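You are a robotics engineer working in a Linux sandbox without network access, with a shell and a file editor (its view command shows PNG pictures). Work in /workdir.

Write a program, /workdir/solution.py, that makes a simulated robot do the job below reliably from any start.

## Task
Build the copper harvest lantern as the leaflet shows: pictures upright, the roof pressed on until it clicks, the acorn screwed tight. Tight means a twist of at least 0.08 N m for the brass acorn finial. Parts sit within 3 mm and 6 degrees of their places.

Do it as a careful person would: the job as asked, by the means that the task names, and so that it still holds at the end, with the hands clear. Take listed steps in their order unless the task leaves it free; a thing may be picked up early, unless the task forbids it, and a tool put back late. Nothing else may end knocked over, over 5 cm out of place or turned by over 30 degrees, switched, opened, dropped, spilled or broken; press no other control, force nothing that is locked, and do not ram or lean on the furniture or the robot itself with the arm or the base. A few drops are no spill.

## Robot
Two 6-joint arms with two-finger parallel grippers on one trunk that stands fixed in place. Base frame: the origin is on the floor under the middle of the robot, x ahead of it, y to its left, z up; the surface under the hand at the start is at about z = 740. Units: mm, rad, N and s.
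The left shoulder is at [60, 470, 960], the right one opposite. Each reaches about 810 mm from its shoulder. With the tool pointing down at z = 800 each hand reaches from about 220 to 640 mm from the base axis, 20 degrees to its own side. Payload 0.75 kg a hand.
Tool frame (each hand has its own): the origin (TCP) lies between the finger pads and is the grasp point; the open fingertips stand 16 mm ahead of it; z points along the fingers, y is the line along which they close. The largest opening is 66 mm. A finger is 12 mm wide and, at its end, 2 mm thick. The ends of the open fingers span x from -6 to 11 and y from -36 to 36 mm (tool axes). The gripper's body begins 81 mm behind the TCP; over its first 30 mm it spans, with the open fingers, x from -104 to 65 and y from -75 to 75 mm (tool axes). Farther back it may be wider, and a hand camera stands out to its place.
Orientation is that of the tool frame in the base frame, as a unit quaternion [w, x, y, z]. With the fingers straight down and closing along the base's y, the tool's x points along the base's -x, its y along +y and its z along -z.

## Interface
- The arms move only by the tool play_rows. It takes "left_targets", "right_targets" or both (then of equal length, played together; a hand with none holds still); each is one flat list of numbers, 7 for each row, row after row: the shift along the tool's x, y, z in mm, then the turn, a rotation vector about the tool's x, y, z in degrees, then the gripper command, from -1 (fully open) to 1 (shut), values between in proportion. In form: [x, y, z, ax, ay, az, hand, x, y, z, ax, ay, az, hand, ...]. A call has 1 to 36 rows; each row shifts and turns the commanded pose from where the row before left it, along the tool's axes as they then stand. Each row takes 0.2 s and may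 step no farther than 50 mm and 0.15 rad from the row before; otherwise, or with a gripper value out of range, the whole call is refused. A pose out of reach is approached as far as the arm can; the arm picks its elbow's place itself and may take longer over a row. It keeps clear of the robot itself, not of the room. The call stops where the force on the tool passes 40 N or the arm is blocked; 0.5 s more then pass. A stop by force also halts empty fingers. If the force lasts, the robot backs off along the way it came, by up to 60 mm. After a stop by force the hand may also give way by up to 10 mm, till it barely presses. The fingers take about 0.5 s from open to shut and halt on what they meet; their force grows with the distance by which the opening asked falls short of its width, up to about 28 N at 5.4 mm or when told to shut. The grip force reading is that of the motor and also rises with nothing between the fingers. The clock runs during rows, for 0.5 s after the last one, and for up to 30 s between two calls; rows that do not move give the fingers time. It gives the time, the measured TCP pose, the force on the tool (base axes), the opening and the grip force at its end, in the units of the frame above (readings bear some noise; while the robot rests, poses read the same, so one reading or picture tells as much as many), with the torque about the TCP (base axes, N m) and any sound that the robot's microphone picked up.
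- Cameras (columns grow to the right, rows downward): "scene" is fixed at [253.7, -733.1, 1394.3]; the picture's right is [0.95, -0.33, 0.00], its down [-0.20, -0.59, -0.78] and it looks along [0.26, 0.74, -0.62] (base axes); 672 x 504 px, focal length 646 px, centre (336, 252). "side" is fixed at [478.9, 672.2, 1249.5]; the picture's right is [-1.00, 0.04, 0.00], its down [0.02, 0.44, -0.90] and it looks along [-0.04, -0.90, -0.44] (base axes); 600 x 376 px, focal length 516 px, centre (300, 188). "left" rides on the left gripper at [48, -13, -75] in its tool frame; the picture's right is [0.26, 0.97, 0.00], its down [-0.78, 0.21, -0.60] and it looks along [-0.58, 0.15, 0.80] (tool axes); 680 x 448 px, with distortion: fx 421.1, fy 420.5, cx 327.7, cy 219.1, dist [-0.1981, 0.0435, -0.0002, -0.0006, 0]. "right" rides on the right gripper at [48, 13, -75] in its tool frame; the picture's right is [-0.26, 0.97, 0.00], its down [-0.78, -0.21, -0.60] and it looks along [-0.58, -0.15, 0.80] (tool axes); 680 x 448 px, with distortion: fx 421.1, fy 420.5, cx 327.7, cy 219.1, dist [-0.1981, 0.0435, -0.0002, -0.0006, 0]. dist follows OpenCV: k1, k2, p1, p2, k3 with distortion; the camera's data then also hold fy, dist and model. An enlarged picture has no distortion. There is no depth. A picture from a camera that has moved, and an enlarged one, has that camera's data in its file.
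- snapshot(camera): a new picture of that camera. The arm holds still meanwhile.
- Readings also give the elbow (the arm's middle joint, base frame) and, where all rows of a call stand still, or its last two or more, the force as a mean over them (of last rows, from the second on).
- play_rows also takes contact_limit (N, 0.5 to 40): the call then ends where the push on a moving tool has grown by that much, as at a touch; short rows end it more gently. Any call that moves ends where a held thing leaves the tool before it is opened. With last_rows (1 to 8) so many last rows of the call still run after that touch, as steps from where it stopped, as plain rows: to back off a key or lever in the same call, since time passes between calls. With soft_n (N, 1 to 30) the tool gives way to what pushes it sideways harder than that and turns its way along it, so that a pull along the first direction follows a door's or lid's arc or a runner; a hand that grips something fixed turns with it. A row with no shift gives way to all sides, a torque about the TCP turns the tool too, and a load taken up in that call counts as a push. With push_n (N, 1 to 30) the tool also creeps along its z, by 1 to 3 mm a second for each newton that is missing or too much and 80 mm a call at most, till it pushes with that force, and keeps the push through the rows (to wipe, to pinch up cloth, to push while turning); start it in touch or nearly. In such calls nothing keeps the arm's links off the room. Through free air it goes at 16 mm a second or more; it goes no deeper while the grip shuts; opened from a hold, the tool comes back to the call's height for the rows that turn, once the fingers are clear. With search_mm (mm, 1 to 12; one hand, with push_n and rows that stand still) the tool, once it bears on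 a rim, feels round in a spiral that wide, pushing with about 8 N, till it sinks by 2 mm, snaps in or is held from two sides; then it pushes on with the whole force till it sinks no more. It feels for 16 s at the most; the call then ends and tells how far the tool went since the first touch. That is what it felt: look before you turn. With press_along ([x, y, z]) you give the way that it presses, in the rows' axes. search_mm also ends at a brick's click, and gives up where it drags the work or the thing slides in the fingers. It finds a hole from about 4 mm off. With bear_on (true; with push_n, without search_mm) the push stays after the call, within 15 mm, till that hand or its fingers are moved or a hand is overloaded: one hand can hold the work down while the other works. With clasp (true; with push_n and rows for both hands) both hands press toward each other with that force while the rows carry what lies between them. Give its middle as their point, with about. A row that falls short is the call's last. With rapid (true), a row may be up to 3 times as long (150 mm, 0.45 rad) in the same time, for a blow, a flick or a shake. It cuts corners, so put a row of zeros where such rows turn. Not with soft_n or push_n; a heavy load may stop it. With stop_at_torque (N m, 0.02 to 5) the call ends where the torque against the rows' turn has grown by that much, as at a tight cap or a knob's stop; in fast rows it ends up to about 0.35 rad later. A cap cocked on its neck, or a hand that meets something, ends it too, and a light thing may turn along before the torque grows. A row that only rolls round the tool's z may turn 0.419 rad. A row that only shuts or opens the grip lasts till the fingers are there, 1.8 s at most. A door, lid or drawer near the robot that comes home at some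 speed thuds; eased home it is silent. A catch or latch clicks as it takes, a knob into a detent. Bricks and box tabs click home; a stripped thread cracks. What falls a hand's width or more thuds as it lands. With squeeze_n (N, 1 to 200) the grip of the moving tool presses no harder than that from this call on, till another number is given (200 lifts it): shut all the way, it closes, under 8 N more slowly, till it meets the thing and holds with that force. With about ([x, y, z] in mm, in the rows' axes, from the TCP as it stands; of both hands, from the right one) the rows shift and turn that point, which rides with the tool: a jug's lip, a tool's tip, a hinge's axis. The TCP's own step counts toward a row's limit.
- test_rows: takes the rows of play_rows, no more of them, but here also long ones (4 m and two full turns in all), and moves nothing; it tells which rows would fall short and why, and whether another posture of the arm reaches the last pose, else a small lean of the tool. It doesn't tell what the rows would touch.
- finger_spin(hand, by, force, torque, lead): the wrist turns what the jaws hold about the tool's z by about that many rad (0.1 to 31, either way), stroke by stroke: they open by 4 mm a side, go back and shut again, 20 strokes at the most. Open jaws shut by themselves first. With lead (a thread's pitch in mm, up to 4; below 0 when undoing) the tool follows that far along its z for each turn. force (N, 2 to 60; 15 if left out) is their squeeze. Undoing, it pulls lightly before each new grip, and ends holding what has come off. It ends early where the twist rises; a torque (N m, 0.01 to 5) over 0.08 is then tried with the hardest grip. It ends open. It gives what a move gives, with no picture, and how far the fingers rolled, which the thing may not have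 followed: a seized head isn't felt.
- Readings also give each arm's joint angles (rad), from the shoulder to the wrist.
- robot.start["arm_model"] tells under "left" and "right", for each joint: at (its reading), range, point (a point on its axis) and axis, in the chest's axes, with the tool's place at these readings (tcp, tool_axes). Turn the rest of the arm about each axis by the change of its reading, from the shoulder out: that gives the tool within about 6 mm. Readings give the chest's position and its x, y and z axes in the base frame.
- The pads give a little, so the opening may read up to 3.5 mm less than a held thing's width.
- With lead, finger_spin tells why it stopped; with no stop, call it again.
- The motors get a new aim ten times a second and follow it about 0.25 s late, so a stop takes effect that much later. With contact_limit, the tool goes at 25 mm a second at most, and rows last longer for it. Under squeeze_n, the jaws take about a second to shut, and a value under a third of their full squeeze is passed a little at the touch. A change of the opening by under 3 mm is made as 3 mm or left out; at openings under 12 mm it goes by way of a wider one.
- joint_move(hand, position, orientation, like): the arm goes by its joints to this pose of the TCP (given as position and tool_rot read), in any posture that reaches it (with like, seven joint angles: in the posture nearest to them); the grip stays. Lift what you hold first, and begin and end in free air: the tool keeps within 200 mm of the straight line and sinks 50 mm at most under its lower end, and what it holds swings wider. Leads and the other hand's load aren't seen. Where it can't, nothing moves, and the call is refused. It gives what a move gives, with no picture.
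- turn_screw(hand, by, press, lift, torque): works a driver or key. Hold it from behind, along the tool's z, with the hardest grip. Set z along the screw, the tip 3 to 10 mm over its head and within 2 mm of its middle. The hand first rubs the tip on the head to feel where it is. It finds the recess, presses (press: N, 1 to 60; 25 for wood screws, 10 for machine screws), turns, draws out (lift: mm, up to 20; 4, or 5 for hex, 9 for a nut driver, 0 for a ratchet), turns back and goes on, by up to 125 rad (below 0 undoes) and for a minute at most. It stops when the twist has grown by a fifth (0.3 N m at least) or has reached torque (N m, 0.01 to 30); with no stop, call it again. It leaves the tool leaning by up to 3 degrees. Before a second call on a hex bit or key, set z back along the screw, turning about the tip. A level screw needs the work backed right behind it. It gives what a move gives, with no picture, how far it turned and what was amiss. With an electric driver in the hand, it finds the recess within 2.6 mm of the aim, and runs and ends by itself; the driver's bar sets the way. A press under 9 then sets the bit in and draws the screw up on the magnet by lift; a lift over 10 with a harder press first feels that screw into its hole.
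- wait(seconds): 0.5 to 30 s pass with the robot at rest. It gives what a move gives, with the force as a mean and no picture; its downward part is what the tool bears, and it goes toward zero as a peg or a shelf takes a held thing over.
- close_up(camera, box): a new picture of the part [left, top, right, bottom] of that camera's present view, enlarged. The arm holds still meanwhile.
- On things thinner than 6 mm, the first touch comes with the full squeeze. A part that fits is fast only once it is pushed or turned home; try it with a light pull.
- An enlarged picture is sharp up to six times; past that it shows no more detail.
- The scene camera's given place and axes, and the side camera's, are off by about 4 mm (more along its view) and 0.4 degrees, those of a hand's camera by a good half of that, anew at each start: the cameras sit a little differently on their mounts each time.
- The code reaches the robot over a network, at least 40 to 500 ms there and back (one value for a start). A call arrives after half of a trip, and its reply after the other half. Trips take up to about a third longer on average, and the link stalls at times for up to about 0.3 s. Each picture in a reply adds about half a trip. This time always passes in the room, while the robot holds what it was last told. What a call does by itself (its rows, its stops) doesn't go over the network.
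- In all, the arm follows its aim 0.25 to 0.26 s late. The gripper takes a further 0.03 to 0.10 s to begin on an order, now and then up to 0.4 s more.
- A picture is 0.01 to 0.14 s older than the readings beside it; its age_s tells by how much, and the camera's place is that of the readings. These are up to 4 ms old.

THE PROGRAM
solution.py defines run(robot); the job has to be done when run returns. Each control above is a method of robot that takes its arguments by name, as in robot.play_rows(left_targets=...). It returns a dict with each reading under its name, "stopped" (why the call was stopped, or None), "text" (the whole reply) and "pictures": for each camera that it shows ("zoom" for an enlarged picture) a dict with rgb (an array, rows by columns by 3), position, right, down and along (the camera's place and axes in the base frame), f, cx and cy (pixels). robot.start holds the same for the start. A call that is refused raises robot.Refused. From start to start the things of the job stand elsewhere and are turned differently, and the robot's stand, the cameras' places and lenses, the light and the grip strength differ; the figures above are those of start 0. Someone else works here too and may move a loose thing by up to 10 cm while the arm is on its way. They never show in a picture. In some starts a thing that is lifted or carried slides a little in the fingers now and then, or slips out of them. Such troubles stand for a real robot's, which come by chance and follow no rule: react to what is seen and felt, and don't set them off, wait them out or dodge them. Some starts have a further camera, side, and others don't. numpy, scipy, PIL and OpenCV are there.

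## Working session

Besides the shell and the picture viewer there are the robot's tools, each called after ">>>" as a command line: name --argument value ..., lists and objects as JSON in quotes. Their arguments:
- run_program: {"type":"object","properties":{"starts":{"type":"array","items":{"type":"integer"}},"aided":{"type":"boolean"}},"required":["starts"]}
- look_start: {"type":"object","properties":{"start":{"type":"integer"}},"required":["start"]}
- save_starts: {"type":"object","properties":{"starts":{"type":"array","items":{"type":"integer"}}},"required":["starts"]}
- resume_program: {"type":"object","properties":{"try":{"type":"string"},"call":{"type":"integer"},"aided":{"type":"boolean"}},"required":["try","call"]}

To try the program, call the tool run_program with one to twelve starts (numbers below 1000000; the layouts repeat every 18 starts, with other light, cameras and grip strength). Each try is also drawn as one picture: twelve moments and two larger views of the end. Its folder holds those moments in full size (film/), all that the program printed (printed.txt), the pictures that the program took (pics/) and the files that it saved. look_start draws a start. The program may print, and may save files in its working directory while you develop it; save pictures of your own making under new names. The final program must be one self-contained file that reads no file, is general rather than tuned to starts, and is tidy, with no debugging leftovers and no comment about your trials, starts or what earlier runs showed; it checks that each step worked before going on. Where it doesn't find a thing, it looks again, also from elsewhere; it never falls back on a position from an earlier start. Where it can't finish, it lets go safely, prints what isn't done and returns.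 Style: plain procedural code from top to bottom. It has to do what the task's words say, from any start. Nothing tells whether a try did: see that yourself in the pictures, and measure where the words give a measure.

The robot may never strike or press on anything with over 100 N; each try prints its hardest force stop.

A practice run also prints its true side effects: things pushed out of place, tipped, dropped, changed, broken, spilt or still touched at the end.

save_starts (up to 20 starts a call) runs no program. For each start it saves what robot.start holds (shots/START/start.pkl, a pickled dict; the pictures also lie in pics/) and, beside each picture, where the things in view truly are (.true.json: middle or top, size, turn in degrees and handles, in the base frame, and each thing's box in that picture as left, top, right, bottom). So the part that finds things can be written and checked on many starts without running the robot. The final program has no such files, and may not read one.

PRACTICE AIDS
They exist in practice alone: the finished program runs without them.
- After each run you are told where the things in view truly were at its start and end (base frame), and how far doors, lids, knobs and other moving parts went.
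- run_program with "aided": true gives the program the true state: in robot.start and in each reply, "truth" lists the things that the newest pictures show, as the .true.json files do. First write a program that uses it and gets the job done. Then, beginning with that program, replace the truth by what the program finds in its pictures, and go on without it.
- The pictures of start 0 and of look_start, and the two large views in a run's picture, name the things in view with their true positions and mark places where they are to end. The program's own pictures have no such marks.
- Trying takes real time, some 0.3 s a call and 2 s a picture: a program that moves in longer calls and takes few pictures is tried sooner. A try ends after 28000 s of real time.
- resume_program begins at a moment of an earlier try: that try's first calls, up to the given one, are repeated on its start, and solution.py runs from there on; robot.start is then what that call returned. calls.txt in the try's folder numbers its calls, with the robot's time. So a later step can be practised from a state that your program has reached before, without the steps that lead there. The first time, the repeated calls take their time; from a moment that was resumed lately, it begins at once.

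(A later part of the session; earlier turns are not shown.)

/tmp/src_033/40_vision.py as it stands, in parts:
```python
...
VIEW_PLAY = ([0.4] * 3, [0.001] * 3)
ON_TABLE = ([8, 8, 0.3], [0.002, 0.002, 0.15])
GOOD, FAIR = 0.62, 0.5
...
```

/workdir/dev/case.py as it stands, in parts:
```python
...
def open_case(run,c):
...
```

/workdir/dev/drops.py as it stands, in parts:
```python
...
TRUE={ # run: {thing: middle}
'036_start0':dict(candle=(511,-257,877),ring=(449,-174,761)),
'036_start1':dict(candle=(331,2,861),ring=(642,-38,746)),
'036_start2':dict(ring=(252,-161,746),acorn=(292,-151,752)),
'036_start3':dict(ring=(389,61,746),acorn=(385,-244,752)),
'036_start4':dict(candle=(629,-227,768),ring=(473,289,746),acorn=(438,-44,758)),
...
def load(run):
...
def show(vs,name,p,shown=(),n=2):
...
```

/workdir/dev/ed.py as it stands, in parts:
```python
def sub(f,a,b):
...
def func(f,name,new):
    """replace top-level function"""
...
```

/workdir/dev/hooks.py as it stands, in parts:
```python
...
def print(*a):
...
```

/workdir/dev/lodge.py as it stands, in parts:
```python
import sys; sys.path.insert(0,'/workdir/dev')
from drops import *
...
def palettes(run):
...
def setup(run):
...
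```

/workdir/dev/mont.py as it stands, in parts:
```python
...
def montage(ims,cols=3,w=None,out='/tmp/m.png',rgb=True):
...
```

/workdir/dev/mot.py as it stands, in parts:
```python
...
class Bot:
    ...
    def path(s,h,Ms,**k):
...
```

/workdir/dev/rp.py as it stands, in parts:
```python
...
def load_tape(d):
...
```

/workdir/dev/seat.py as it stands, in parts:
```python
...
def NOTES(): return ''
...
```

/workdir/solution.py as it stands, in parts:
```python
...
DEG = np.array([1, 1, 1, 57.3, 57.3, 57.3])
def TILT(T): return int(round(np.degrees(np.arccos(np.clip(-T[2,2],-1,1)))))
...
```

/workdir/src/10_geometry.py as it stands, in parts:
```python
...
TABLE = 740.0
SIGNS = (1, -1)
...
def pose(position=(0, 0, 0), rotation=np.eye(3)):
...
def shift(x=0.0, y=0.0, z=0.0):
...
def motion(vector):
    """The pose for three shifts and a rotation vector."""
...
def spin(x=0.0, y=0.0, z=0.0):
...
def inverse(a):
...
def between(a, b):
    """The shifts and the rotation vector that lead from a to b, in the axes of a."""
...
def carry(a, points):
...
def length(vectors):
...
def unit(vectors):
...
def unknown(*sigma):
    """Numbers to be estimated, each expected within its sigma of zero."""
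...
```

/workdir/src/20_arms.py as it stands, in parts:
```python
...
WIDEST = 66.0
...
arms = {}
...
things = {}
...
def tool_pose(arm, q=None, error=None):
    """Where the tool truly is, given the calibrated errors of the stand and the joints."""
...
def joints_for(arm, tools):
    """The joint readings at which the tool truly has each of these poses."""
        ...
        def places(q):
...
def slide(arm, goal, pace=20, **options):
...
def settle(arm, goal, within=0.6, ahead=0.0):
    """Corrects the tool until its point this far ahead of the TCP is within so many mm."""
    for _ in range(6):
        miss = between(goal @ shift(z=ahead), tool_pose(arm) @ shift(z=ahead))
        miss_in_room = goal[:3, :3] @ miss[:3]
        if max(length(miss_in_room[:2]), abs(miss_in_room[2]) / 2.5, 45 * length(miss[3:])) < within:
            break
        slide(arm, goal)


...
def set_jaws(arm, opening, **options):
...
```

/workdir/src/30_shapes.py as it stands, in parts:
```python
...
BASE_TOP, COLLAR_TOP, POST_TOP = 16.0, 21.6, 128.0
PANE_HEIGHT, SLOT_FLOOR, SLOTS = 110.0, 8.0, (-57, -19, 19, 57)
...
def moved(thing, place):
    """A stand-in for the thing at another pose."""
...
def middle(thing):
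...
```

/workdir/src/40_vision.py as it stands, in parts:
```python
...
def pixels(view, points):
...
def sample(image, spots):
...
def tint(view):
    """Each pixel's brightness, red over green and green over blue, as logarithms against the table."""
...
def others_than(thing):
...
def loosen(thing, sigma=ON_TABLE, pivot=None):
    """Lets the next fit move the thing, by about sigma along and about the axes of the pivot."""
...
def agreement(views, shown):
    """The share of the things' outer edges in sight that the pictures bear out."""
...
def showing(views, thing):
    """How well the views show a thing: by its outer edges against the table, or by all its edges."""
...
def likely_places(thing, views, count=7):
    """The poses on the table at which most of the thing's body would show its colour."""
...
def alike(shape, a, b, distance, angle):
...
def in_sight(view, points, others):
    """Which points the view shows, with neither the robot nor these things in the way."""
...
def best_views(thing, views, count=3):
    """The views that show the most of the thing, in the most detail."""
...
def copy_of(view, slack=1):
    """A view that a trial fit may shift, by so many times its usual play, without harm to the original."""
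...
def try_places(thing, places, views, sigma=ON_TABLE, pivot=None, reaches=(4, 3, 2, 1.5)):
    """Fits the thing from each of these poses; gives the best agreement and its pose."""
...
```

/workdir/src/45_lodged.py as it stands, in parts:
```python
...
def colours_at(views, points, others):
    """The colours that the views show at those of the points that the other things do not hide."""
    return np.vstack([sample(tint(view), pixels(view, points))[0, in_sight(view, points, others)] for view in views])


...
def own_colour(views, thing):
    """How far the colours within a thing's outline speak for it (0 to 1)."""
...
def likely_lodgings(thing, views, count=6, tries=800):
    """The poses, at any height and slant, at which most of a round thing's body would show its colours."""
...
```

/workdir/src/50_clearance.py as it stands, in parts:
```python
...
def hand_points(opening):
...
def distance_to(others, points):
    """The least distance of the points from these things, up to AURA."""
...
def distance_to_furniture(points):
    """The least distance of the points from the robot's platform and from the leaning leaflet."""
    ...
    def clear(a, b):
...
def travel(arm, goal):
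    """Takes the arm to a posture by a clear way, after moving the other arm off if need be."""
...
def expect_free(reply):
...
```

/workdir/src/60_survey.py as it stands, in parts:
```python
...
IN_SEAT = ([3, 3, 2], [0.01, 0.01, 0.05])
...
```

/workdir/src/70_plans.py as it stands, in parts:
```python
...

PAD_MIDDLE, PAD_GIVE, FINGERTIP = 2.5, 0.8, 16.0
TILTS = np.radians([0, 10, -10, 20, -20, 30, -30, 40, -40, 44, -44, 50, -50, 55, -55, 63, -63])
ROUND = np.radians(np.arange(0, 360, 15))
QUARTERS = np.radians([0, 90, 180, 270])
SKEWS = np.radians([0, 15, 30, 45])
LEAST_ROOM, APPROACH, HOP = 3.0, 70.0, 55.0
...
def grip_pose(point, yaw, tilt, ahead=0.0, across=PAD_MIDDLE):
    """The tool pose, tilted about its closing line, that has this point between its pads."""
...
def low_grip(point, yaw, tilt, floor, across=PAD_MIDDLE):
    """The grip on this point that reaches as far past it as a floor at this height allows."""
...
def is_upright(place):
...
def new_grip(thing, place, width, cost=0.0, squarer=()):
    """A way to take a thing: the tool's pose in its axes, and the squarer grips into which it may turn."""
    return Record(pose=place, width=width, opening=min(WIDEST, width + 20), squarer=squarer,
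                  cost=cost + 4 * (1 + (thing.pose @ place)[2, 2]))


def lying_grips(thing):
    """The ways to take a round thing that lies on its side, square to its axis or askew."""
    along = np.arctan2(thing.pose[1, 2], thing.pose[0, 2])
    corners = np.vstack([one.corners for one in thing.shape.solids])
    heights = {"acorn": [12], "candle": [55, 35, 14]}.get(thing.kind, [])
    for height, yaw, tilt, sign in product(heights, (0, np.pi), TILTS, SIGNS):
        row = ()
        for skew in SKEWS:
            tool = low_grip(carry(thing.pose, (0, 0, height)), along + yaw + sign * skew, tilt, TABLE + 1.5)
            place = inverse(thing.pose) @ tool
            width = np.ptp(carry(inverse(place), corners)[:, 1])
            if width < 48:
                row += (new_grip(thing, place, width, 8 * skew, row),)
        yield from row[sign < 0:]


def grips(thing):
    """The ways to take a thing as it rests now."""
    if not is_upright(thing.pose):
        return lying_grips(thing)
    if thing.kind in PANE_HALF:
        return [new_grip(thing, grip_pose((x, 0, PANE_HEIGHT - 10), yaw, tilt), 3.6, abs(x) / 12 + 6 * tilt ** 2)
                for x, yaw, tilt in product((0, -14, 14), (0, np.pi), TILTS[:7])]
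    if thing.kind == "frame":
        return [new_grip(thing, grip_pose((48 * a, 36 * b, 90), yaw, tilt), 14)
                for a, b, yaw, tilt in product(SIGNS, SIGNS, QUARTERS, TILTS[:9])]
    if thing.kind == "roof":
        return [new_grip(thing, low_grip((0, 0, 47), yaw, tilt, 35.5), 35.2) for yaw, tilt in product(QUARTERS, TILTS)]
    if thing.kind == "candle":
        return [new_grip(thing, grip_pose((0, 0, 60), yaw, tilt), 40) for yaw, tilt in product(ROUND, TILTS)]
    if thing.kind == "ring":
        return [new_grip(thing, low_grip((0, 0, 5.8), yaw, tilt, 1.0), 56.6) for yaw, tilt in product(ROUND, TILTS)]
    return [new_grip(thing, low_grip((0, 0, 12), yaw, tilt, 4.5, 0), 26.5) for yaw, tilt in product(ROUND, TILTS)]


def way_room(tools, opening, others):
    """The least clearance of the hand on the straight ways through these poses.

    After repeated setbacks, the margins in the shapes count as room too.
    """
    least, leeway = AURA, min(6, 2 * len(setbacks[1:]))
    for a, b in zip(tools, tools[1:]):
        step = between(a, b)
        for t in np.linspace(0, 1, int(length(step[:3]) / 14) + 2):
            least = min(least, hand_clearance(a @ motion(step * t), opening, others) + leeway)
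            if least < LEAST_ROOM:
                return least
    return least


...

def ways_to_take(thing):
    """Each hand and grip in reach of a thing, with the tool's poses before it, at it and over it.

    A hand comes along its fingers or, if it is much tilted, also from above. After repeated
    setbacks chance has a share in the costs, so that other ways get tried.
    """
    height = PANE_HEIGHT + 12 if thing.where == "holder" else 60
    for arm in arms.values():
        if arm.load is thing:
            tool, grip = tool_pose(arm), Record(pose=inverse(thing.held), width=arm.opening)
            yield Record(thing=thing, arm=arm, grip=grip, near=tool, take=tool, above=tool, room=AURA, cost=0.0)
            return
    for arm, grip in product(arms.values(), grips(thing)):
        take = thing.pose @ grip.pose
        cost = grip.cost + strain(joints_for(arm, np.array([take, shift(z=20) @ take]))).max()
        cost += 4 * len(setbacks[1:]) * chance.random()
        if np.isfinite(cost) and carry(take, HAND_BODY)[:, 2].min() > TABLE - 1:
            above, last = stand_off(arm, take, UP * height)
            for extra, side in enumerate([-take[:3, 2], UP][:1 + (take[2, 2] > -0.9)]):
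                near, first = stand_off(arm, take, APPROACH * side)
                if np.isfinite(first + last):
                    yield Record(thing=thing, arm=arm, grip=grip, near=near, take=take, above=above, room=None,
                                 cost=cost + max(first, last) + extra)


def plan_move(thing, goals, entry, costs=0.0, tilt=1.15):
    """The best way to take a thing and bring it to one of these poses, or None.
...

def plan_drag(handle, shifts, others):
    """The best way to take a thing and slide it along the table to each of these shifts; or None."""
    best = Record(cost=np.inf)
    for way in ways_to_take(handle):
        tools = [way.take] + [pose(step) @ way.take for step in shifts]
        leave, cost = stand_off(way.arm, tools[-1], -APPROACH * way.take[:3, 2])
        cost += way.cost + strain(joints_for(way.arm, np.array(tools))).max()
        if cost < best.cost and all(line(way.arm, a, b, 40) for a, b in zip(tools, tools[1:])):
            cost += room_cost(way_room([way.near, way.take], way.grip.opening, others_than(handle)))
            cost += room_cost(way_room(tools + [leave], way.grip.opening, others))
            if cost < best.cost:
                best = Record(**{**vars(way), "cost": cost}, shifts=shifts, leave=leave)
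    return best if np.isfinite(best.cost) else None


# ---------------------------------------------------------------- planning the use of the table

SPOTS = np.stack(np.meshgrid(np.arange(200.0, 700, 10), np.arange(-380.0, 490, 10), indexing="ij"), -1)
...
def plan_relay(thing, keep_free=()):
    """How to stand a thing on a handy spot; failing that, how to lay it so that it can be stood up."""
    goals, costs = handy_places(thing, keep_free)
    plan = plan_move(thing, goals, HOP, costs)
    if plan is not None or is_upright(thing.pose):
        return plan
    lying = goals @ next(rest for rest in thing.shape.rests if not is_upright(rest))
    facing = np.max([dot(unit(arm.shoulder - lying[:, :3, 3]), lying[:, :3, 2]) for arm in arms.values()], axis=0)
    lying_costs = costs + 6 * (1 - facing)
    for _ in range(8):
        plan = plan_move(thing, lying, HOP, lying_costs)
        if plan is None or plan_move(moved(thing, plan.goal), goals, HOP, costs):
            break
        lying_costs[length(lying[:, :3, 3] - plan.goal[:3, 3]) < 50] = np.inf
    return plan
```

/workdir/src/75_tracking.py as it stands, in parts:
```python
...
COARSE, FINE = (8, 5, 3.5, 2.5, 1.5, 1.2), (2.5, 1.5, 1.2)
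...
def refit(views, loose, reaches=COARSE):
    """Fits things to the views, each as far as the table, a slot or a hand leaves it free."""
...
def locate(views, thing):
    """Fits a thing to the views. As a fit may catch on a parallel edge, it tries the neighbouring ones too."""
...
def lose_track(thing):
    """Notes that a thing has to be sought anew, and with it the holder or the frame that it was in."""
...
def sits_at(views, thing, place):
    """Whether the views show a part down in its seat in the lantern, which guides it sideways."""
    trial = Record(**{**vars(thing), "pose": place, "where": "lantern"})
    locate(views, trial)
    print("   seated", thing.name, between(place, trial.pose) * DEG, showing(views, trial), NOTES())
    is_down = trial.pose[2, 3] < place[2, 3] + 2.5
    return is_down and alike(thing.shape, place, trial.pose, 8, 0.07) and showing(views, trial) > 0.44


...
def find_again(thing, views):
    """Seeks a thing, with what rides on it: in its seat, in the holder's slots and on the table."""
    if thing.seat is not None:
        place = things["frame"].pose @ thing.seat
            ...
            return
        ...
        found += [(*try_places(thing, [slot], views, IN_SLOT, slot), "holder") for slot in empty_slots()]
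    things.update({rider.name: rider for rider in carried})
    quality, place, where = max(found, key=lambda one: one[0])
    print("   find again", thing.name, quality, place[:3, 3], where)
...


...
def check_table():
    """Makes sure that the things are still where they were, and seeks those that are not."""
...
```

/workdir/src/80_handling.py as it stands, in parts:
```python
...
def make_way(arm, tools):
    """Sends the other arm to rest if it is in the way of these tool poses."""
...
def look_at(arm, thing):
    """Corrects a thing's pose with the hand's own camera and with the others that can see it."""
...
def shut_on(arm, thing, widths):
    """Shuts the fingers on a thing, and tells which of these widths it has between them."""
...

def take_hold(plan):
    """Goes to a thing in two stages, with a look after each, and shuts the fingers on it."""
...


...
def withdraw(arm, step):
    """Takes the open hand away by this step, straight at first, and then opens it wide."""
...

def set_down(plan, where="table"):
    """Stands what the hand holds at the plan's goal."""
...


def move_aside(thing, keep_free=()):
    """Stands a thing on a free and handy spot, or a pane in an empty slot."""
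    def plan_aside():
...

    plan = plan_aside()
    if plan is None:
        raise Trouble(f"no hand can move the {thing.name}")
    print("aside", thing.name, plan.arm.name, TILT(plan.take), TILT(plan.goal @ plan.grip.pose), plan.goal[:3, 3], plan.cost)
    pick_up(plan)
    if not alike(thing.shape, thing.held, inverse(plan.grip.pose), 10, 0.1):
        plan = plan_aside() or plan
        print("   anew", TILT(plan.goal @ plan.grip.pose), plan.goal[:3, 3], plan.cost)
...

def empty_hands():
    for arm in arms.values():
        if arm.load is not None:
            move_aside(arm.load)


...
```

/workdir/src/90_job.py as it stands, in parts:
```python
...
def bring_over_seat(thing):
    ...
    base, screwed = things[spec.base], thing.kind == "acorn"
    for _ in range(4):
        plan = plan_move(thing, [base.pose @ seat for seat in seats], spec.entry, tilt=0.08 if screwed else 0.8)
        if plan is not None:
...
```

```bash
cd /workdir && cat > /tmp/e.py <<'EOF'
import sys; sys.path.insert(0,'/workdir/dev')
from ed import sub, func
sub('45','''    for k in np.argsort(-best)[:200]:
        place = pose(centres[k], turns[k]) @ pose(-shape.centre)
        if not any(alike(shape, place, other, 8, 0.4) for other in places):
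            places.append(place)
''','''    for k, flip in product(np.argsort(-best)[:200], (0, np.pi)):
        place = pose(centres[k], turns[k]) @ spin(x=flip) @ pose(-shape.centre)
        if (thing.kind != "ring" or place[2, 2] > 0) and not any(alike(shape, place, other, 8, 0.4) for other in places):
            places.append(place)
''')
sub('45','count=6, tries=800','count=10, tries=800')
sub('60','''IN_SEAT = ([3, 3, 2], [0.01, 0.01, 0.05])
''','''IN_SEAT = ([3, 3, 2], [0.01, 0.01, 0.05])
ASKEW = ([6] * 3, [0.25] * 3)
''')
sub('60','''    return loosen(thing, IN_SEAT if thing.where == "lantern" else ON_TABLE)''','''    return loosen(thing, {"lantern": IN_SEAT, "askew": ASKEW}.get(thing.where, ON_TABLE))''')
sub('75','''"lantern": {0: (3,), 1: (3,), 2: (3,)}}''','''"lantern": {0: (3,), 1: (3,), 2: (3,)},
              "askew": {0: (4,), 1: (4,), 2: (4,), 3: (0.3,), 4: (0.3,), 5: (0.3,)}}''')
sub('75','''def find_again(thing, views):''','''def try_lodgings(thing, views):
    """Seeks a round thing that lies askew on or against others; gives how well it shows, and its pose."""
    trials = [Record(**{**vars(thing), "pose": place, "where": "askew"}) for place in likely_lodgings(thing, views)]
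    for trial in trials:
        trial.views = [copy_of(view) for view in best_views(trial, views, 4)]
        refit(trial.views, [trial], (2.5, 2.5, 2.5, *FINE))
    trials = sorted(trials, key=lambda trial: -showing(trial.views, trial))[:2]
    for trial in trials:
        locate(trial.views, trial)
    return max([(showing(trial.views, trial), trial.pose) for trial in trials], key=lambda result: result[0])


def find_again(thing, views):''')
sub('30','''on the "table", in the "holder", in a "hand" or in the "lantern".''','''on the "table", in the "holder", in a "hand", in the "lantern" or "askew" on others.''')
EOF
python3 /tmp/e.py; cat > dev/lodge2.py <<'EOF'
import sys; sys.path.insert(0,'/workdir/dev')
from lodge import *
ims=[]
for run,T in list(TRUE.items())[int(sys.argv[1])::2]:
    vs=setup(run)
    for n,p in T.items():
        t=things[n]; t0=time.time(); q,pl=try_lodgings(t,vs); t1=time.time(); m=moved(t,pl); bv=best_views(m,vs,4)
        q2,pl2=try_places(t,likely_places(t,vs),vs); m2=moved(t,pl2); bv2=best_views(m2,vs,4)
        print(run[9:],n,p[2],f'{t1-t0:.0f}s askew {q:.2f} agr {agreement(bv,[m]):.2f} col {own_colour(bv,m):.2f}',(middle(m)-p).round(),f'low {carry(pl,t.shape.skin)[:,2].min()-TABLE:.0f} incl {np.degrees(np.arccos(pl[2,2])):.0f} | table {q2:.2f} col {own_colour(bv2,m2):.2f} {length(middle(m2)-p):.0f}',flush=True)
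        if p[2]>{'ring':748,'acorn':759,'candle':761}[n] or (n=='candle' and p[0]<210):
            a=show(vs,n,p,[m]); cv2.putText(a[0],run[9:]+n,(3,14),0,.5,(255,255,0),1); ims+=a
pickle.dump(ims,open(f'/tmp/ims{sys.argv[1]}.pkl','wb'))
EOF
python3 dev/lodge2.py 0 > /tmp/a0 & python3 dev/lodge2.py 1 > /tmp/a1; wait; cat /tmp/a0 /tmp/a1; python3 -c "
import sys,pickle; sys.path.insert(0,'dev'); from mont import montage
montage(pickle.load(open('/tmp/ims0.pkl','rb'))+pickle.load(open('/tmp/ims1.pkl','rb')),6)"
```

```text
0 candle 877 3s askew 0.71 agr 0.50 col 0.84 [-5.  2.  1.] low 92 incl 51 | table 0.33 col 0.71 856
0 ring 761 5s askew 0.77 agr 0.67 col 0.57 [-5.  3. -0.] low 2 incl 32 | table 0.21 col 0.05 323
2 ring 746 4s askew 0.84 agr 0.83 col 0.69 [ 2. -1.  0.] low 1 incl 0 | table 0.83 col 0.66 2
2 acorn 752 3s askew 0.82 agr 0.82 col 0.83 [ 2. -2.  1.] low 1 incl 94 | table 0.76 col 0.84 3
4 candle 768 3s askew 0.71 agr 0.66 col 0.89 [ 0. -3.  0.] low 1 incl 111 | table 0.44 col 0.85 17
4 ring 746 4s askew 0.95 agr 0.95 col 0.71 [ 1. -1. -1.] low -1 incl 1 | table 0.95 col 0.70 2
4 acorn 758 2s askew 0.86 agr 0.86 col 0.87 [-0. -2.  1.] low 1 incl 1 | table 0.87 col 0.86 2
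6 candle 760 2s askew 0.79 agr 0.66 col 0.84 [ 5. -1. -0.] low -0 incl 90 | table 0.83 col 0.87 5
6 ring 793 5s askew 0.60 agr 0.54 col 0.51 [ 4. -0. -0.] low 25 incl 72 | table 0.14 col 0.13 461
6 acorn 752 3s askew 0.90 agr 0.86 col 0.90 [3. 0. 1.] low -0 incl 95 | table 0.87 col 0.90 3
8 ring 825 5s askew 0.61 agr 0.62 col 0.45 [-5.  1.  0.] low 63 incl 47 | table 0.00 col 0.00 635
8 acorn 752 3s askew 0.81 agr 0.80 col 0.73 [-8.  3.  6.] low -2 incl 56 | table 0.81 col 0.76 17
12 ring 746 4s askew 0.92 agr 0.89 col 0.69 [-1.  1.  1.] low 1 incl 1 | table 0.92 col 0.68 1
12 acorn 752 3s askew 0.89 agr 0.84 col 0.81 [-1.  2.  1.] low 0 incl 97 | table 0.89 col 0.81 2
1 candle 861 3s askew 0.85 agr 0.53 col 0.87 [-3. -0.  1.] low 86 incl 68 | table 0.29 col 0.12 461
1 ring 746 4s askew 0.94 agr 0.94 col 0.68 [-3. -1. -1.] low -1 incl 0 | table 0.94 col 0.72 3
3 ring 746 4s askew 0.93 agr 0.92 col 0.67 [ 4.  1. -1.] low -1 incl 1 | table 0.94 col 0.68 4
3 acorn 752 3s askew 0.83 agr 0.80 col 0.80 [2. 2. 1.] low 1 incl 93 | table 0.86 col 0.79 2
5 candle 760 4s askew 0.63 agr 0.62 col 0.74 [-5. -1.  1.] low -0 incl 88 | table 0.68 col 0.76 5
5 ring 746 4s askew 0.96 agr 0.94 col 0.71 [-3. -1. -0.] low -0 incl 0 | table 0.96 col 0.70 4
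5 acorn 776 3s askew 0.53 agr 0.53 col 0.83 [1. 7. 5.] low 23 incl 67 | table 0.00 col 0.00 574
7 candle 20 2s askew 0.09 agr 0.02 col 0.71 [ -18. 1043.  873.] low 130 incl 97 | table 0.36 col 0.64 782
7 ring 746 4s askew 0.90 agr 0.90 col 0.64 [-2.  1.  0.] low -0 incl 1 | table 0.86 col 0.62 2
7 acorn 752 3s askew 0.85 agr 0.82 col 0.86 [-2.  4.  2.] low 1 incl 94 | table 0.82 col 0.89 4
11 ring 761 5s askew 0.78 agr 0.79 col 0.59 [-4.  1.  0.] low 2 incl 34 | table 0.00 col 0.00 560
11 acorn 752 3s askew 0.90 agr 0.82 col 0.86 [-5. -0.  1.] low 0 incl 95 | table 0.94 col 0.87 5
14 candle 768 3s askew 0.80 agr 0.65 col 0.91 [-6.  5.  0.] low 1 incl 111 | table 0.37 col 0.85 19
14 ring 759 5s askew 0.71 agr 0.70 col 0.68 [-6.  4.  1.] low 3 incl 28 | table 0.09 col 0.07 500
14 acorn 752 3s askew 0.67 agr 0.42 col 0.83 [-6.  4. -2.] low -3 incl 94 | table 0.90 col 0.85 7
```

View /tmp/m.png

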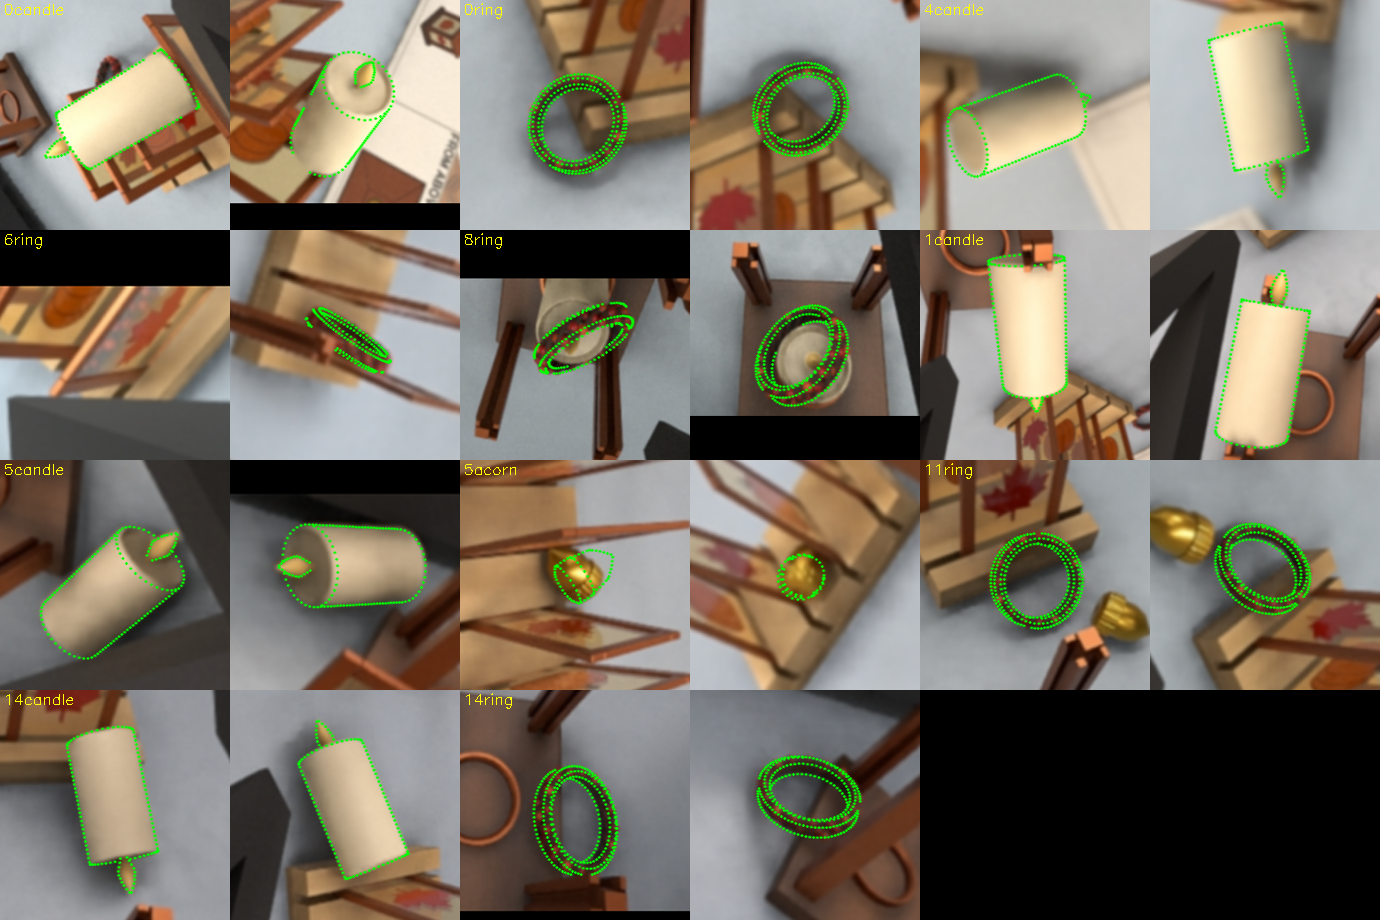

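```bash
cd /workdir && cat > dev/seatcol.py <<'EOF'
import sys; sys.path.insert(0,'/workdir/dev')
from lodge import *
import re,case
if sys.argv[1]=='absent':
  for run in TRUE:
    vs=setup(run); o=[]
    for n,z in(('ring',COLLAR_TOP),('candle',BASE_TOP)):
        t=things[n]
        if t.astray:
            m=Record(**{**vars(t),'pose':things['frame'].pose@shift(z=z),'where':'lantern'}); bv=best_views(m,vs,4); locate(bv,m); o.append(f"{n} edges {showing(bv,m):.2f} col {own_colour(bv,m):.2f}")
    print(run,things['candle'].where,*o)
else:
  for r in sorted(glob.glob('/workdir/runs/035_*')+glob.glob('/workdir/runs/033_*')):
    run=r.split('/')[-1]; P=palettes(run); tape=load_tape(r); o=[]
    for m in re.finditer(r'\[(\d+)\]    seated (ring|candle|acorn|roof|first wide pane|second narrow pane)',open(r+'/log.txt').read()):
        n=int(m[1]); k=min([int(f[-7:-4]) for f in glob.glob(r+'/state_???.pkl') if int(f[-7:-4])>=n],default=None)
        if k is None or k>n+3 or tape[n][0]!='close_up': continue
        ns=[]
        while tape[n][0]=='close_up': ns.append(n); n-=1
        vs=open_case(r,(0,k,ns)); t=things[m[2]]; t.palette=P[m[2]]
        for v in vs: v.play=unknown(*VIEW_PLAY)
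        locate(vs,t); o.append(f"{m[2][:6]} {showing(vs,t):.2f}/{own_colour(vs,t):.2f}")
    case._t.clear(); print(run,*o,flush=True)
EOF
python3 dev/seatcol.py absent > /tmp/a0 & python3 dev/seatcol.py there | grep -v survey > /tmp/a1; wait; cat /tmp/a0 /tmp/a1
```

```text
036_start0 table ring edges 0.26 col 0.07 candle edges 0.19 col 0.02
036_start1 table ring edges 0.27 col 0.12 candle edges 0.31 col 0.02
036_start2 lantern ring edges 0.33 col 0.13
036_start3 lantern ring edges 0.32 col 0.20
036_start4 table ring edges 0.30 col 0.10 candle edges 0.12 col 0.06
036_start5 table ring edges 0.32 col 0.11 candle edges 0.19 col 0.04
036_start6 table ring edges 0.44 col 0.20 candle edges 0.15 col 0.02
036_start7 table ring edges 0.31 col 0.09 candle edges 0.16 col 0.09
036_start8 lantern ring edges 0.34 col 0.26
036_start11 lantern ring edges 0.37 col 0.11
036_start12 lantern ring edges 0.37 col 0.08
036_start14 table ring edges 0.31 col 0.12 candle edges 0.17 col 0.02
033_start43 candle 0.87/0.81 ring 0.63/0.39 first  0.84/0.24 second 0.70/0.19
033_start46 candle 0.85/0.72 ring 0.71/0.41 first  0.83/0.19 second 0.86/0.21
033_start47 candle 0.86/0.80 ring 0.61/0.40 first  0.85/0.20 second 0.79/0.20
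033_start51 candle 0.82/0.76 ring 0.62/0.41 first  0.90/0.22 second 0.81/0.19
033_start52 candle 0.84/0.70 ring 0.67/0.42 first  0.92/0.20 second 0.82/0.18
033_start53 candle 0.87/0.79 ring 0.63/0.33 first  0.78/0.20 second 0.85/0.19
033_start54 candle 0.79/0.67 ring 0.62/0.39 first  0.79/0.24 second 0.90/0.24
033_start56 candle 0.88/0.65 ring 0.66/0.39 first  0.86/0.22 second 0.87/0.23
033_start57 candle 0.88/0.73 ring 0.65/0.36 first  0.86/0.20 second 0.90/0.18
033_start58 candle 0.85/0.76 ring 0.64/0.38 first  0.80/0.18 second 0.95/0.18
033_start59 candle 0.81/0.73 ring 0.57/0.43 first  0.84/0.22 second 0.86/0.20
033_start63 candle 0.80/0.84 ring 0.62/0.40 first  0.83/0.24 second 0.79/0.21
035_start101 candle 0.88/0.82 ring 0.66/0.41 first  0.93/0.19 second 0.84/0.20
035_start103 candle 0.84/0.61 ring 0.60/0.30 first  0.86/0.16 second 0.75/0.17
035_start105 candle 0.81/0.71 ring 0.67/0.36 first  0.87/0.22 second 0.88/0.21
035_start108 candle 0.85/0.68 ring 0.66/0.39 first  0.69/0.28 second 0.81/0.24
035_start114 candle 0.84/0.76 ring 0.64/0.43 first  0.78/0.23 second 0.76/0.19
```

```bash
cd /workdir && grep -h "seated" runs/029_*/log.txt runs/03[2-5]_*/log.txt | python3 -c "
import sys,re,collections
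d=collections.defaultdict(list)
for l in sys.stdin:
    m=re.search(r'seated (.*?) \[(.*?)\] ([\d.]+)',l); d[m[1].replace('first ','').replace('second ','')].append(float(m[3]))
for k,v in d.items(): print(k,len(v),sorted(v)[:8])"
```

```text
candle 43 [0.11, 0.26, 0.8, 0.8, 0.8, 0.81, 0.81, 0.81]
ring 42 [0.35, 0.57, 0.59, 0.59, 0.6, 0.6, 0.6, 0.61]
wide pane 82 [0.71, 0.73, 0.74, 0.74, 0.74, 0.75, 0.75, 0.75]
narrow pane 82 [0.68, 0.68, 0.69, 0.7, 0.71, 0.72, 0.73, 0.74]
roof 43 [0.18, 0.2, 0.84, 0.84, 0.85, 0.85, 0.85, 0.85]
acorn 40 [0.15, 0.15, 0.17, 0.22, 0.69, 0.7, 0.7, 0.71]
```

```bash
cd /workdir && cat > /tmp/e.py <<'EOF'
import sys; sys.path.insert(0,'/workdir/dev')
from ed import sub, func
sub('45','''    for k, flip in product(np.argsort(-best)[:200], (0, np.pi)):
        place = pose(centres[k], turns[k]) @ spin(x=flip) @ pose(-shape.centre)
        if (thing.kind != "ring" or place[2, 2] > 0) and not any(alike(shape, place, other, 8, 0.4) for other in places):
            places.append(place)
''','''    for k, sign in product(np.argsort(-best)[:200], SIGNS):
        x, y, z = sign * turns[k, :, 2]
        place = pose(centres[k]) @ spin(z=np.arctan2(y, x)) @ spin(y=np.arctan2(np.hypot(x, y), z)) @ pose(-shape.centre)
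        if (z > 0 or thing.kind != "ring") and not any(alike(shape, place, other, 8, 0.4) for other in places):
            places.append(place)
''')
sub('75','''    is_down = trial.pose[2, 3] < place[2, 3] + 2.5
    return is_down and alike(thing.shape, place, trial.pose, 8, 0.07) and showing(views, trial) > 0.44
''','''    is_there = showing(views, trial) > max(FAIR, 0.76 - own_colour(views, trial))
    return is_there and trial.pose[2, 3] < place[2, 3] + 2.5 and alike(thing.shape, place, trial.pose, 8, 0.07)
''')
sub('75','showing(views, trial), NOTES())','showing(views, trial), own_colour(views, trial), NOTES())')
sub('45','''    return np.vstack([sample(tint(view), pixels(view, points))[0, in_sight(view, points, others)] for view in views])
''','''    colours = [sample(tint(view), pixels(view, points))[0, in_sight(view, points, others)] for view in views]
    return np.vstack([np.empty((0, 3))] + colours)
''')
sub('75','''    things.update({rider.name: rider for rider in carried})
''','''    if thing.shape.turns == 0 and found[0][0] < 0.75:
        quality, place = try_lodgings(thing, views)
        found += [(quality, place, "askew")] if quality > found[0][0] + 0.1 else []
    things.update({rider.name: rider for rider in carried})
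''')
sub('75','''in its seat, in the holder's slots and on the table."""''','''in its seat, in the holder's slots, on the table and on others."""''')
sub('70','''        row = ()
        for skew in SKEWS:
            tool = low_grip(carry(thing.pose, (0, 0, height)), along + yaw + sign * skew, tilt, TABLE + 1.5)
            place = inverse(thing.pose) @ tool
''','''        row, point = (), carry(thing.pose, (0, 0, height))
        floor = point[2] - thing.shape.high[0] + 6 if thing.where == "askew" else TABLE + 1.5
        for skew in SKEWS:
            place = inverse(thing.pose) @ low_grip(point, along + yaw + sign * skew, tilt, floor)
''')
sub('70','''    if not is_upright(thing.pose):
        return lying_grips(thing)
''','''    if thing.kind == "ring":
        return [new_grip(thing, low_grip((0, 0, 5.8), yaw, tilt, 1.0), 56.6) for yaw, tilt in product(ROUND, TILTS)]
    if not is_upright(thing.pose):
        return lying_grips(thing)
''')
sub('70','''    if thing.kind == "ring":
        return [new_grip(thing, low_grip((0, 0, 5.8), yaw, tilt, 1.0), 56.6) for yaw, tilt in product(ROUND, TILTS)]
    return [new_grip(thing, low_grip((0, 0, 12)''','''    return [new_grip(thing, low_grip((0, 0, 12)''')
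sub('70','''def way_room(tools, opening, others):''','''def pushes(thing, bearing):
    """The ways to set the shut fingertips just behind a thing that is to be pushed along this bearing."""
    ahead, skin = spin(z=bearing)[:3, 0], carry(thing.pose, thing.shape.skin)
    for yaw, tilt in product(bearing + QUARTERS, TILTS):
        tool = grip_pose(np.r_[middle(thing)[:2], skin[:, 2].min() + 8], yaw, tilt, FINGERTIP)
        hand = carry(tool, hand_points(NARROWEST))
        overlap = (hand[hand[:, 2] < skin[:, 2].max() + 4] @ ahead).max() - (skin @ ahead).min()
        place = inverse(thing.pose) @ pose(-(overlap + 4) * ahead) @ tool
        yield new_grip(thing, place, NARROWEST - JAW_ROOM, overlap / 20)


def way_room(tools, opening, others):''')
sub('70','opening=min(WIDEST, width + 20)','opening=min(WIDEST, width + JAW_ROOM)')
sub('70','''PAD_MIDDLE, PAD_GIVE, FINGERTIP = 2.5, 0.8, 16.0
''','''PAD_MIDDLE, PAD_GIVE, FINGERTIP, JAW_ROOM, NARROWEST = 2.5, 0.8, 16.0, 20.0, 3.0
''')
sub('70','def ways_to_take(thing):','def ways_to_take(thing, choices=None):')
sub('70','''    height = PANE_HEIGHT + 12 if thing.where == "holder" else 60
''','''    bottom = carry(thing.pose, thing.shape.skin)[:, 2].min()
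    height = 60 if thing.where == "table" else max(60, TABLE + POST_TOP + 2 - bottom)
''')
sub('70','product(arms.values(), grips(thing)):','product(arms.values(), choices or grips(thing)):')
sub('70','def plan_drag(handle, shifts, others):','def plan_drag(handle, shifts, others, choices=None):')
sub('70','for way in ways_to_take(handle):','for way in ways_to_take(handle, choices):')
sub('70','''# ---------------------------------------------------------------- planning the use of the table
''','''def plan_shove(thing):
    """The best way to push a thing, which lies too close to others for a grip, into the open; or None."""
    others, skin, ways = others_than(thing), carry(thing.pose, thing.shape.skin), np.arange(0, 170, 10)
    plans = []
    for bearing in ROUND:
        ahead = spin(z=bearing)[:3, 0]
        rooms = np.array([min(30, distance_to(others, points), distance_to_furniture(points))
                          for points in skin + ways[:, None, None] * ahead])
        costs = np.where(np.minimum.accumulate(rooms) < min(rooms[0], 0) - 3, np.inf, ways / 40 - rooms / 3)
        k = costs.argmin()
        if rooms[k] > rooms[0] + 8:
            plan = plan_drag(thing, [(ways[k] + 4) * ahead], others, list(pushes(thing, bearing)))
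            plans += [] if plan is None else [(plan.cost + costs[k], plan)]
    return min(plans, key=lambda one: one[0])[1] if plans else None


# ---------------------------------------------------------------- planning the use of the table
''')
sub('70','''    if plan is not None or is_upright(thing.pose):''','''    if plan is not None or is_upright(thing.pose) or thing.kind == "ring":''')
func('80','take_hold','''
def reach_for(plan):
    """Goes to a thing in two stages, with a look after each; gives the tool's intended pose at it."""
    arm, thing, grip = plan.arm, plan.thing, plan.grip
    make_way(arm, [plan.near, plan.take, plan.above])
    travel(arm, joints_for(arm, plan.near))
    look_at(arm, thing)
    set_jaws(arm, grip.opening)
    close = pose(32 * unit((plan.near - plan.take)[:3, 3])) @ thing.pose @ grip.pose
    expect_free(slide(arm, close))
    settle(arm, close, 1.2)
    look_at(arm, thing)
    take = thing.pose @ grip.pose
    expect_free(slide(arm, take, 8))
    settle(arm, take, 0.8)
    return take


def take_hold(plan):
    """Shuts the fingers on a thing and notes how it lies between them."""
    arm, thing, take = plan.arm, plan.thing, reach_for(plan)
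    outcomes = [plan.grip, *plan.grip.squarer]
    grip = outcomes[shut_on(arm, thing, [one.width for one in outcomes])]
    miss = between(tool_pose(arm), take)
    print("   took", arm.opening, miss * DEG, np.round([one.width for one in outcomes], 1) if outcomes[1:] else "")
    thing.held, thing.width = motion(miss * (1, 0, 1, 0, 1, 0)) @ inverse(grip.pose), arm.opening
    thing.taken_at, thing.where, arm.load = thing.pose, "hand", thing
''')
sub('80','''def set_down(plan, where="table"):''','''def shove(plan):
    """Pushes a thing into the open with the fingertips, and finds it there."""
    arm = plan.arm
    print("   shove", plan.thing.name, arm.name, TILT(plan.take), plan.shifts[0], plan.cost)
    make_way(arm, [pose(plan.shifts[0]) @ plan.take, plan.leave])
    take = reach_for(plan)
    lose_track(plan.thing)
    expect_free(slide(arm, pose(plan.shifts[0]) @ take, 4, free=False))
    withdraw(arm, -APPROACH * take[:3, 2])
    check_table()


def set_down(plan, where="table"):''')
sub('80','''    plan = plan_aside()
    if plan is None:
        raise''','''    plan = plan_aside()
    push = plan_shove(thing) if plan is None and thing.where in ("table", "askew") else None
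    if push is not None:
        shove(push)
        plan = plan_aside()
    if plan is None:
        raise''')
sub('80','''def empty_hands():
    for arm in arms.values():
        if arm.load is not None:
            move_aside(arm.load)
''','''def straighten_up():
    """Stands on the table what the hands hold and, if they can get at it, what has fallen onto other things."""
    for arm in arms.values():
        if arm.load is not None:
            move_aside(arm.load)
    for thing in list(things.values()):
        if thing.where == "askew" and (plan_relay(thing) or plan_shove(thing)):
            move_aside(thing)
''')
sub('90','            empty_hands()\n','            straighten_up()\n')
sub('90','''    for _ in range(4):
        plan = plan_move(thing, [base''','''    for _ in range(6):
        plan = plan_move(thing, [base''')
EOF
python3 /tmp/e.py; cat > dev/lodge3.py <<'EOF'
import sys; sys.path.insert(0,'/workdir/dev')
from lodge import *
import rp; rp.__dict__['TILT']=tilt
rp.robot=Record(Refused=Exception)
for run,T in list(TRUE.items())[int(sys.argv[1])::2]:
    vs=setup(run); rp.__dict__['print']=lambda *a:None
    for n in sorted(T,key=lambda n:-things[n].shape.radius): find_again(things[n],vs)
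    pickle.dump({n:(t.kind,t.pose,t.where,t.astray) for n,t in things.items()},open(f'/tmp/found_{run}.pkl','wb'))
    for n,p in T.items():
        t=things[n]
        if t.astray: print(run[9:],n,'ASTRAY'); continue
        t0=time.time(); a=plan_relay(t); t1=time.time(); b=plan_shove(t)
        print(run[9:],n,t.where,f'{length(middle(t)-p):.0f}',f'relay {t1-t0:.1f}s',a and f'{a.arm.name} {tilt(a.take)} {tilt(a.goal@a.grip.pose)} up={is_upright(a.goal)} room {a.room:.0f} cost {a.cost:.1f}',f'| shove {time.time()-t1:.1f}s',b and f'{b.arm.name} {tilt(b.take)} {b.shifts[0].round()} {b.cost:.1f}',flush=True)
EOF
python3 dev/lodge3.py 0 > /tmp/a0 2>&1 & python3 dev/lodge3.py 1 > /tmp/a1 2>&1; wait; cat /tmp/a0 /tmp/a1
```

```text
0 candle askew 6 relay 0.7s right 30 21 up=True room 10 cost 4.3 | shove 10.2s right 20 [24. 91.  0.] 9.6
0 ring askew 6 relay 2.9s right 27 10 up=True room 15 cost 7.0 | shove 2.7s None
2 ring table 2 relay 1.9s right 0 0 up=True room 5 cost 6.1 | shove 4.0s right 30 [-22.  38.   0.] 5.4
2 acorn table 3 relay 1.5s None | shove 4.2s None
4 candle askew 3 relay 0.3s None | shove 0.7s None
4 ring table 2 relay 9.0s left 0 0 up=True room 5 cost 8.0 | shove 0.1s None
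4 acorn table 2 relay 6.0s right 10 10 up=True room 9 cost 3.1 | shove 0.1s None
6 candle table 5 relay 0.9s right 30 60 up=True room 7 cost 7.0 | shove 2.9s None
6 ring askew 5 relay 0.6s None | shove 7.2s None
6 acorn table 3 relay 2.6s left 0 0 up=False room 6 cost 8.3 | shove 0.1s None
8 ring askew 5 relay 5.7s left 28 20 up=True room 10 cost 5.8 | shove 2.0s None
8 acorn table 17 relay 1.9s left 40 57 up=True room 6 cost 9.5 | shove 0.1s None
12 ring table 1 relay 3.2s left 10 10 up=True room 5 cost 6.0 | shove 0.1s None
12 acorn table 2 relay 3.6s left 0 0 up=False room 6 cost 5.2 | shove 0.1s None
1 candle askew 3 relay 0.6s right 30 38 up=True room 20 cost 3.2 | shove 5.1s right 20 [45. 45.  0.] 3.3
1 ring table 3 relay 0.3s None | shove 0.1s None
3 ring table 4 relay 6.7s right 20 20 up=True room 5 cost 7.4 | shove 0.1s None
3 acorn table 2 relay 0.6s right 40 57 up=True room 6 cost 8.9 | shove 0.1s None
5 candle table 5 relay 0.8s None | shove 2.9s None
5 ring table 4 relay 9.4s left 0 0 up=True room 5 cost 5.9 | shove 0.1s None
5 acorn askew 11 relay 1.6s None | shove 5.5s None
7 candle ASTRAY
7 ring table 2 relay 1.1s None | shove 2.9s right 20 [-33.   9.   0.] 4.5
7 acorn table 4 relay 1.4s left 44 53 up=True room 6 cost 8.3 | shove 0.1s None
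11 ring askew 4 relay 1.1s None | shove 1.2s None
11 acorn table 5 relay 4.1s right 20 20 up=False room 5 cost 10.7 | shove 3.6s right 20 [-33.   9.   0.] 4.3
14 candle askew 16 relay 2.8s right 20 6 up=False room 17 cost 3.3 | shove 3.7s right 20 [-42. -73.   0.] 5.0
14 ring askew 7 relay 1.1s None | shove 2.1s None
14 acorn table 7 relay 6.5s left 10 10 up=False room 6 cost 8.4 | shove 0.1s None
```

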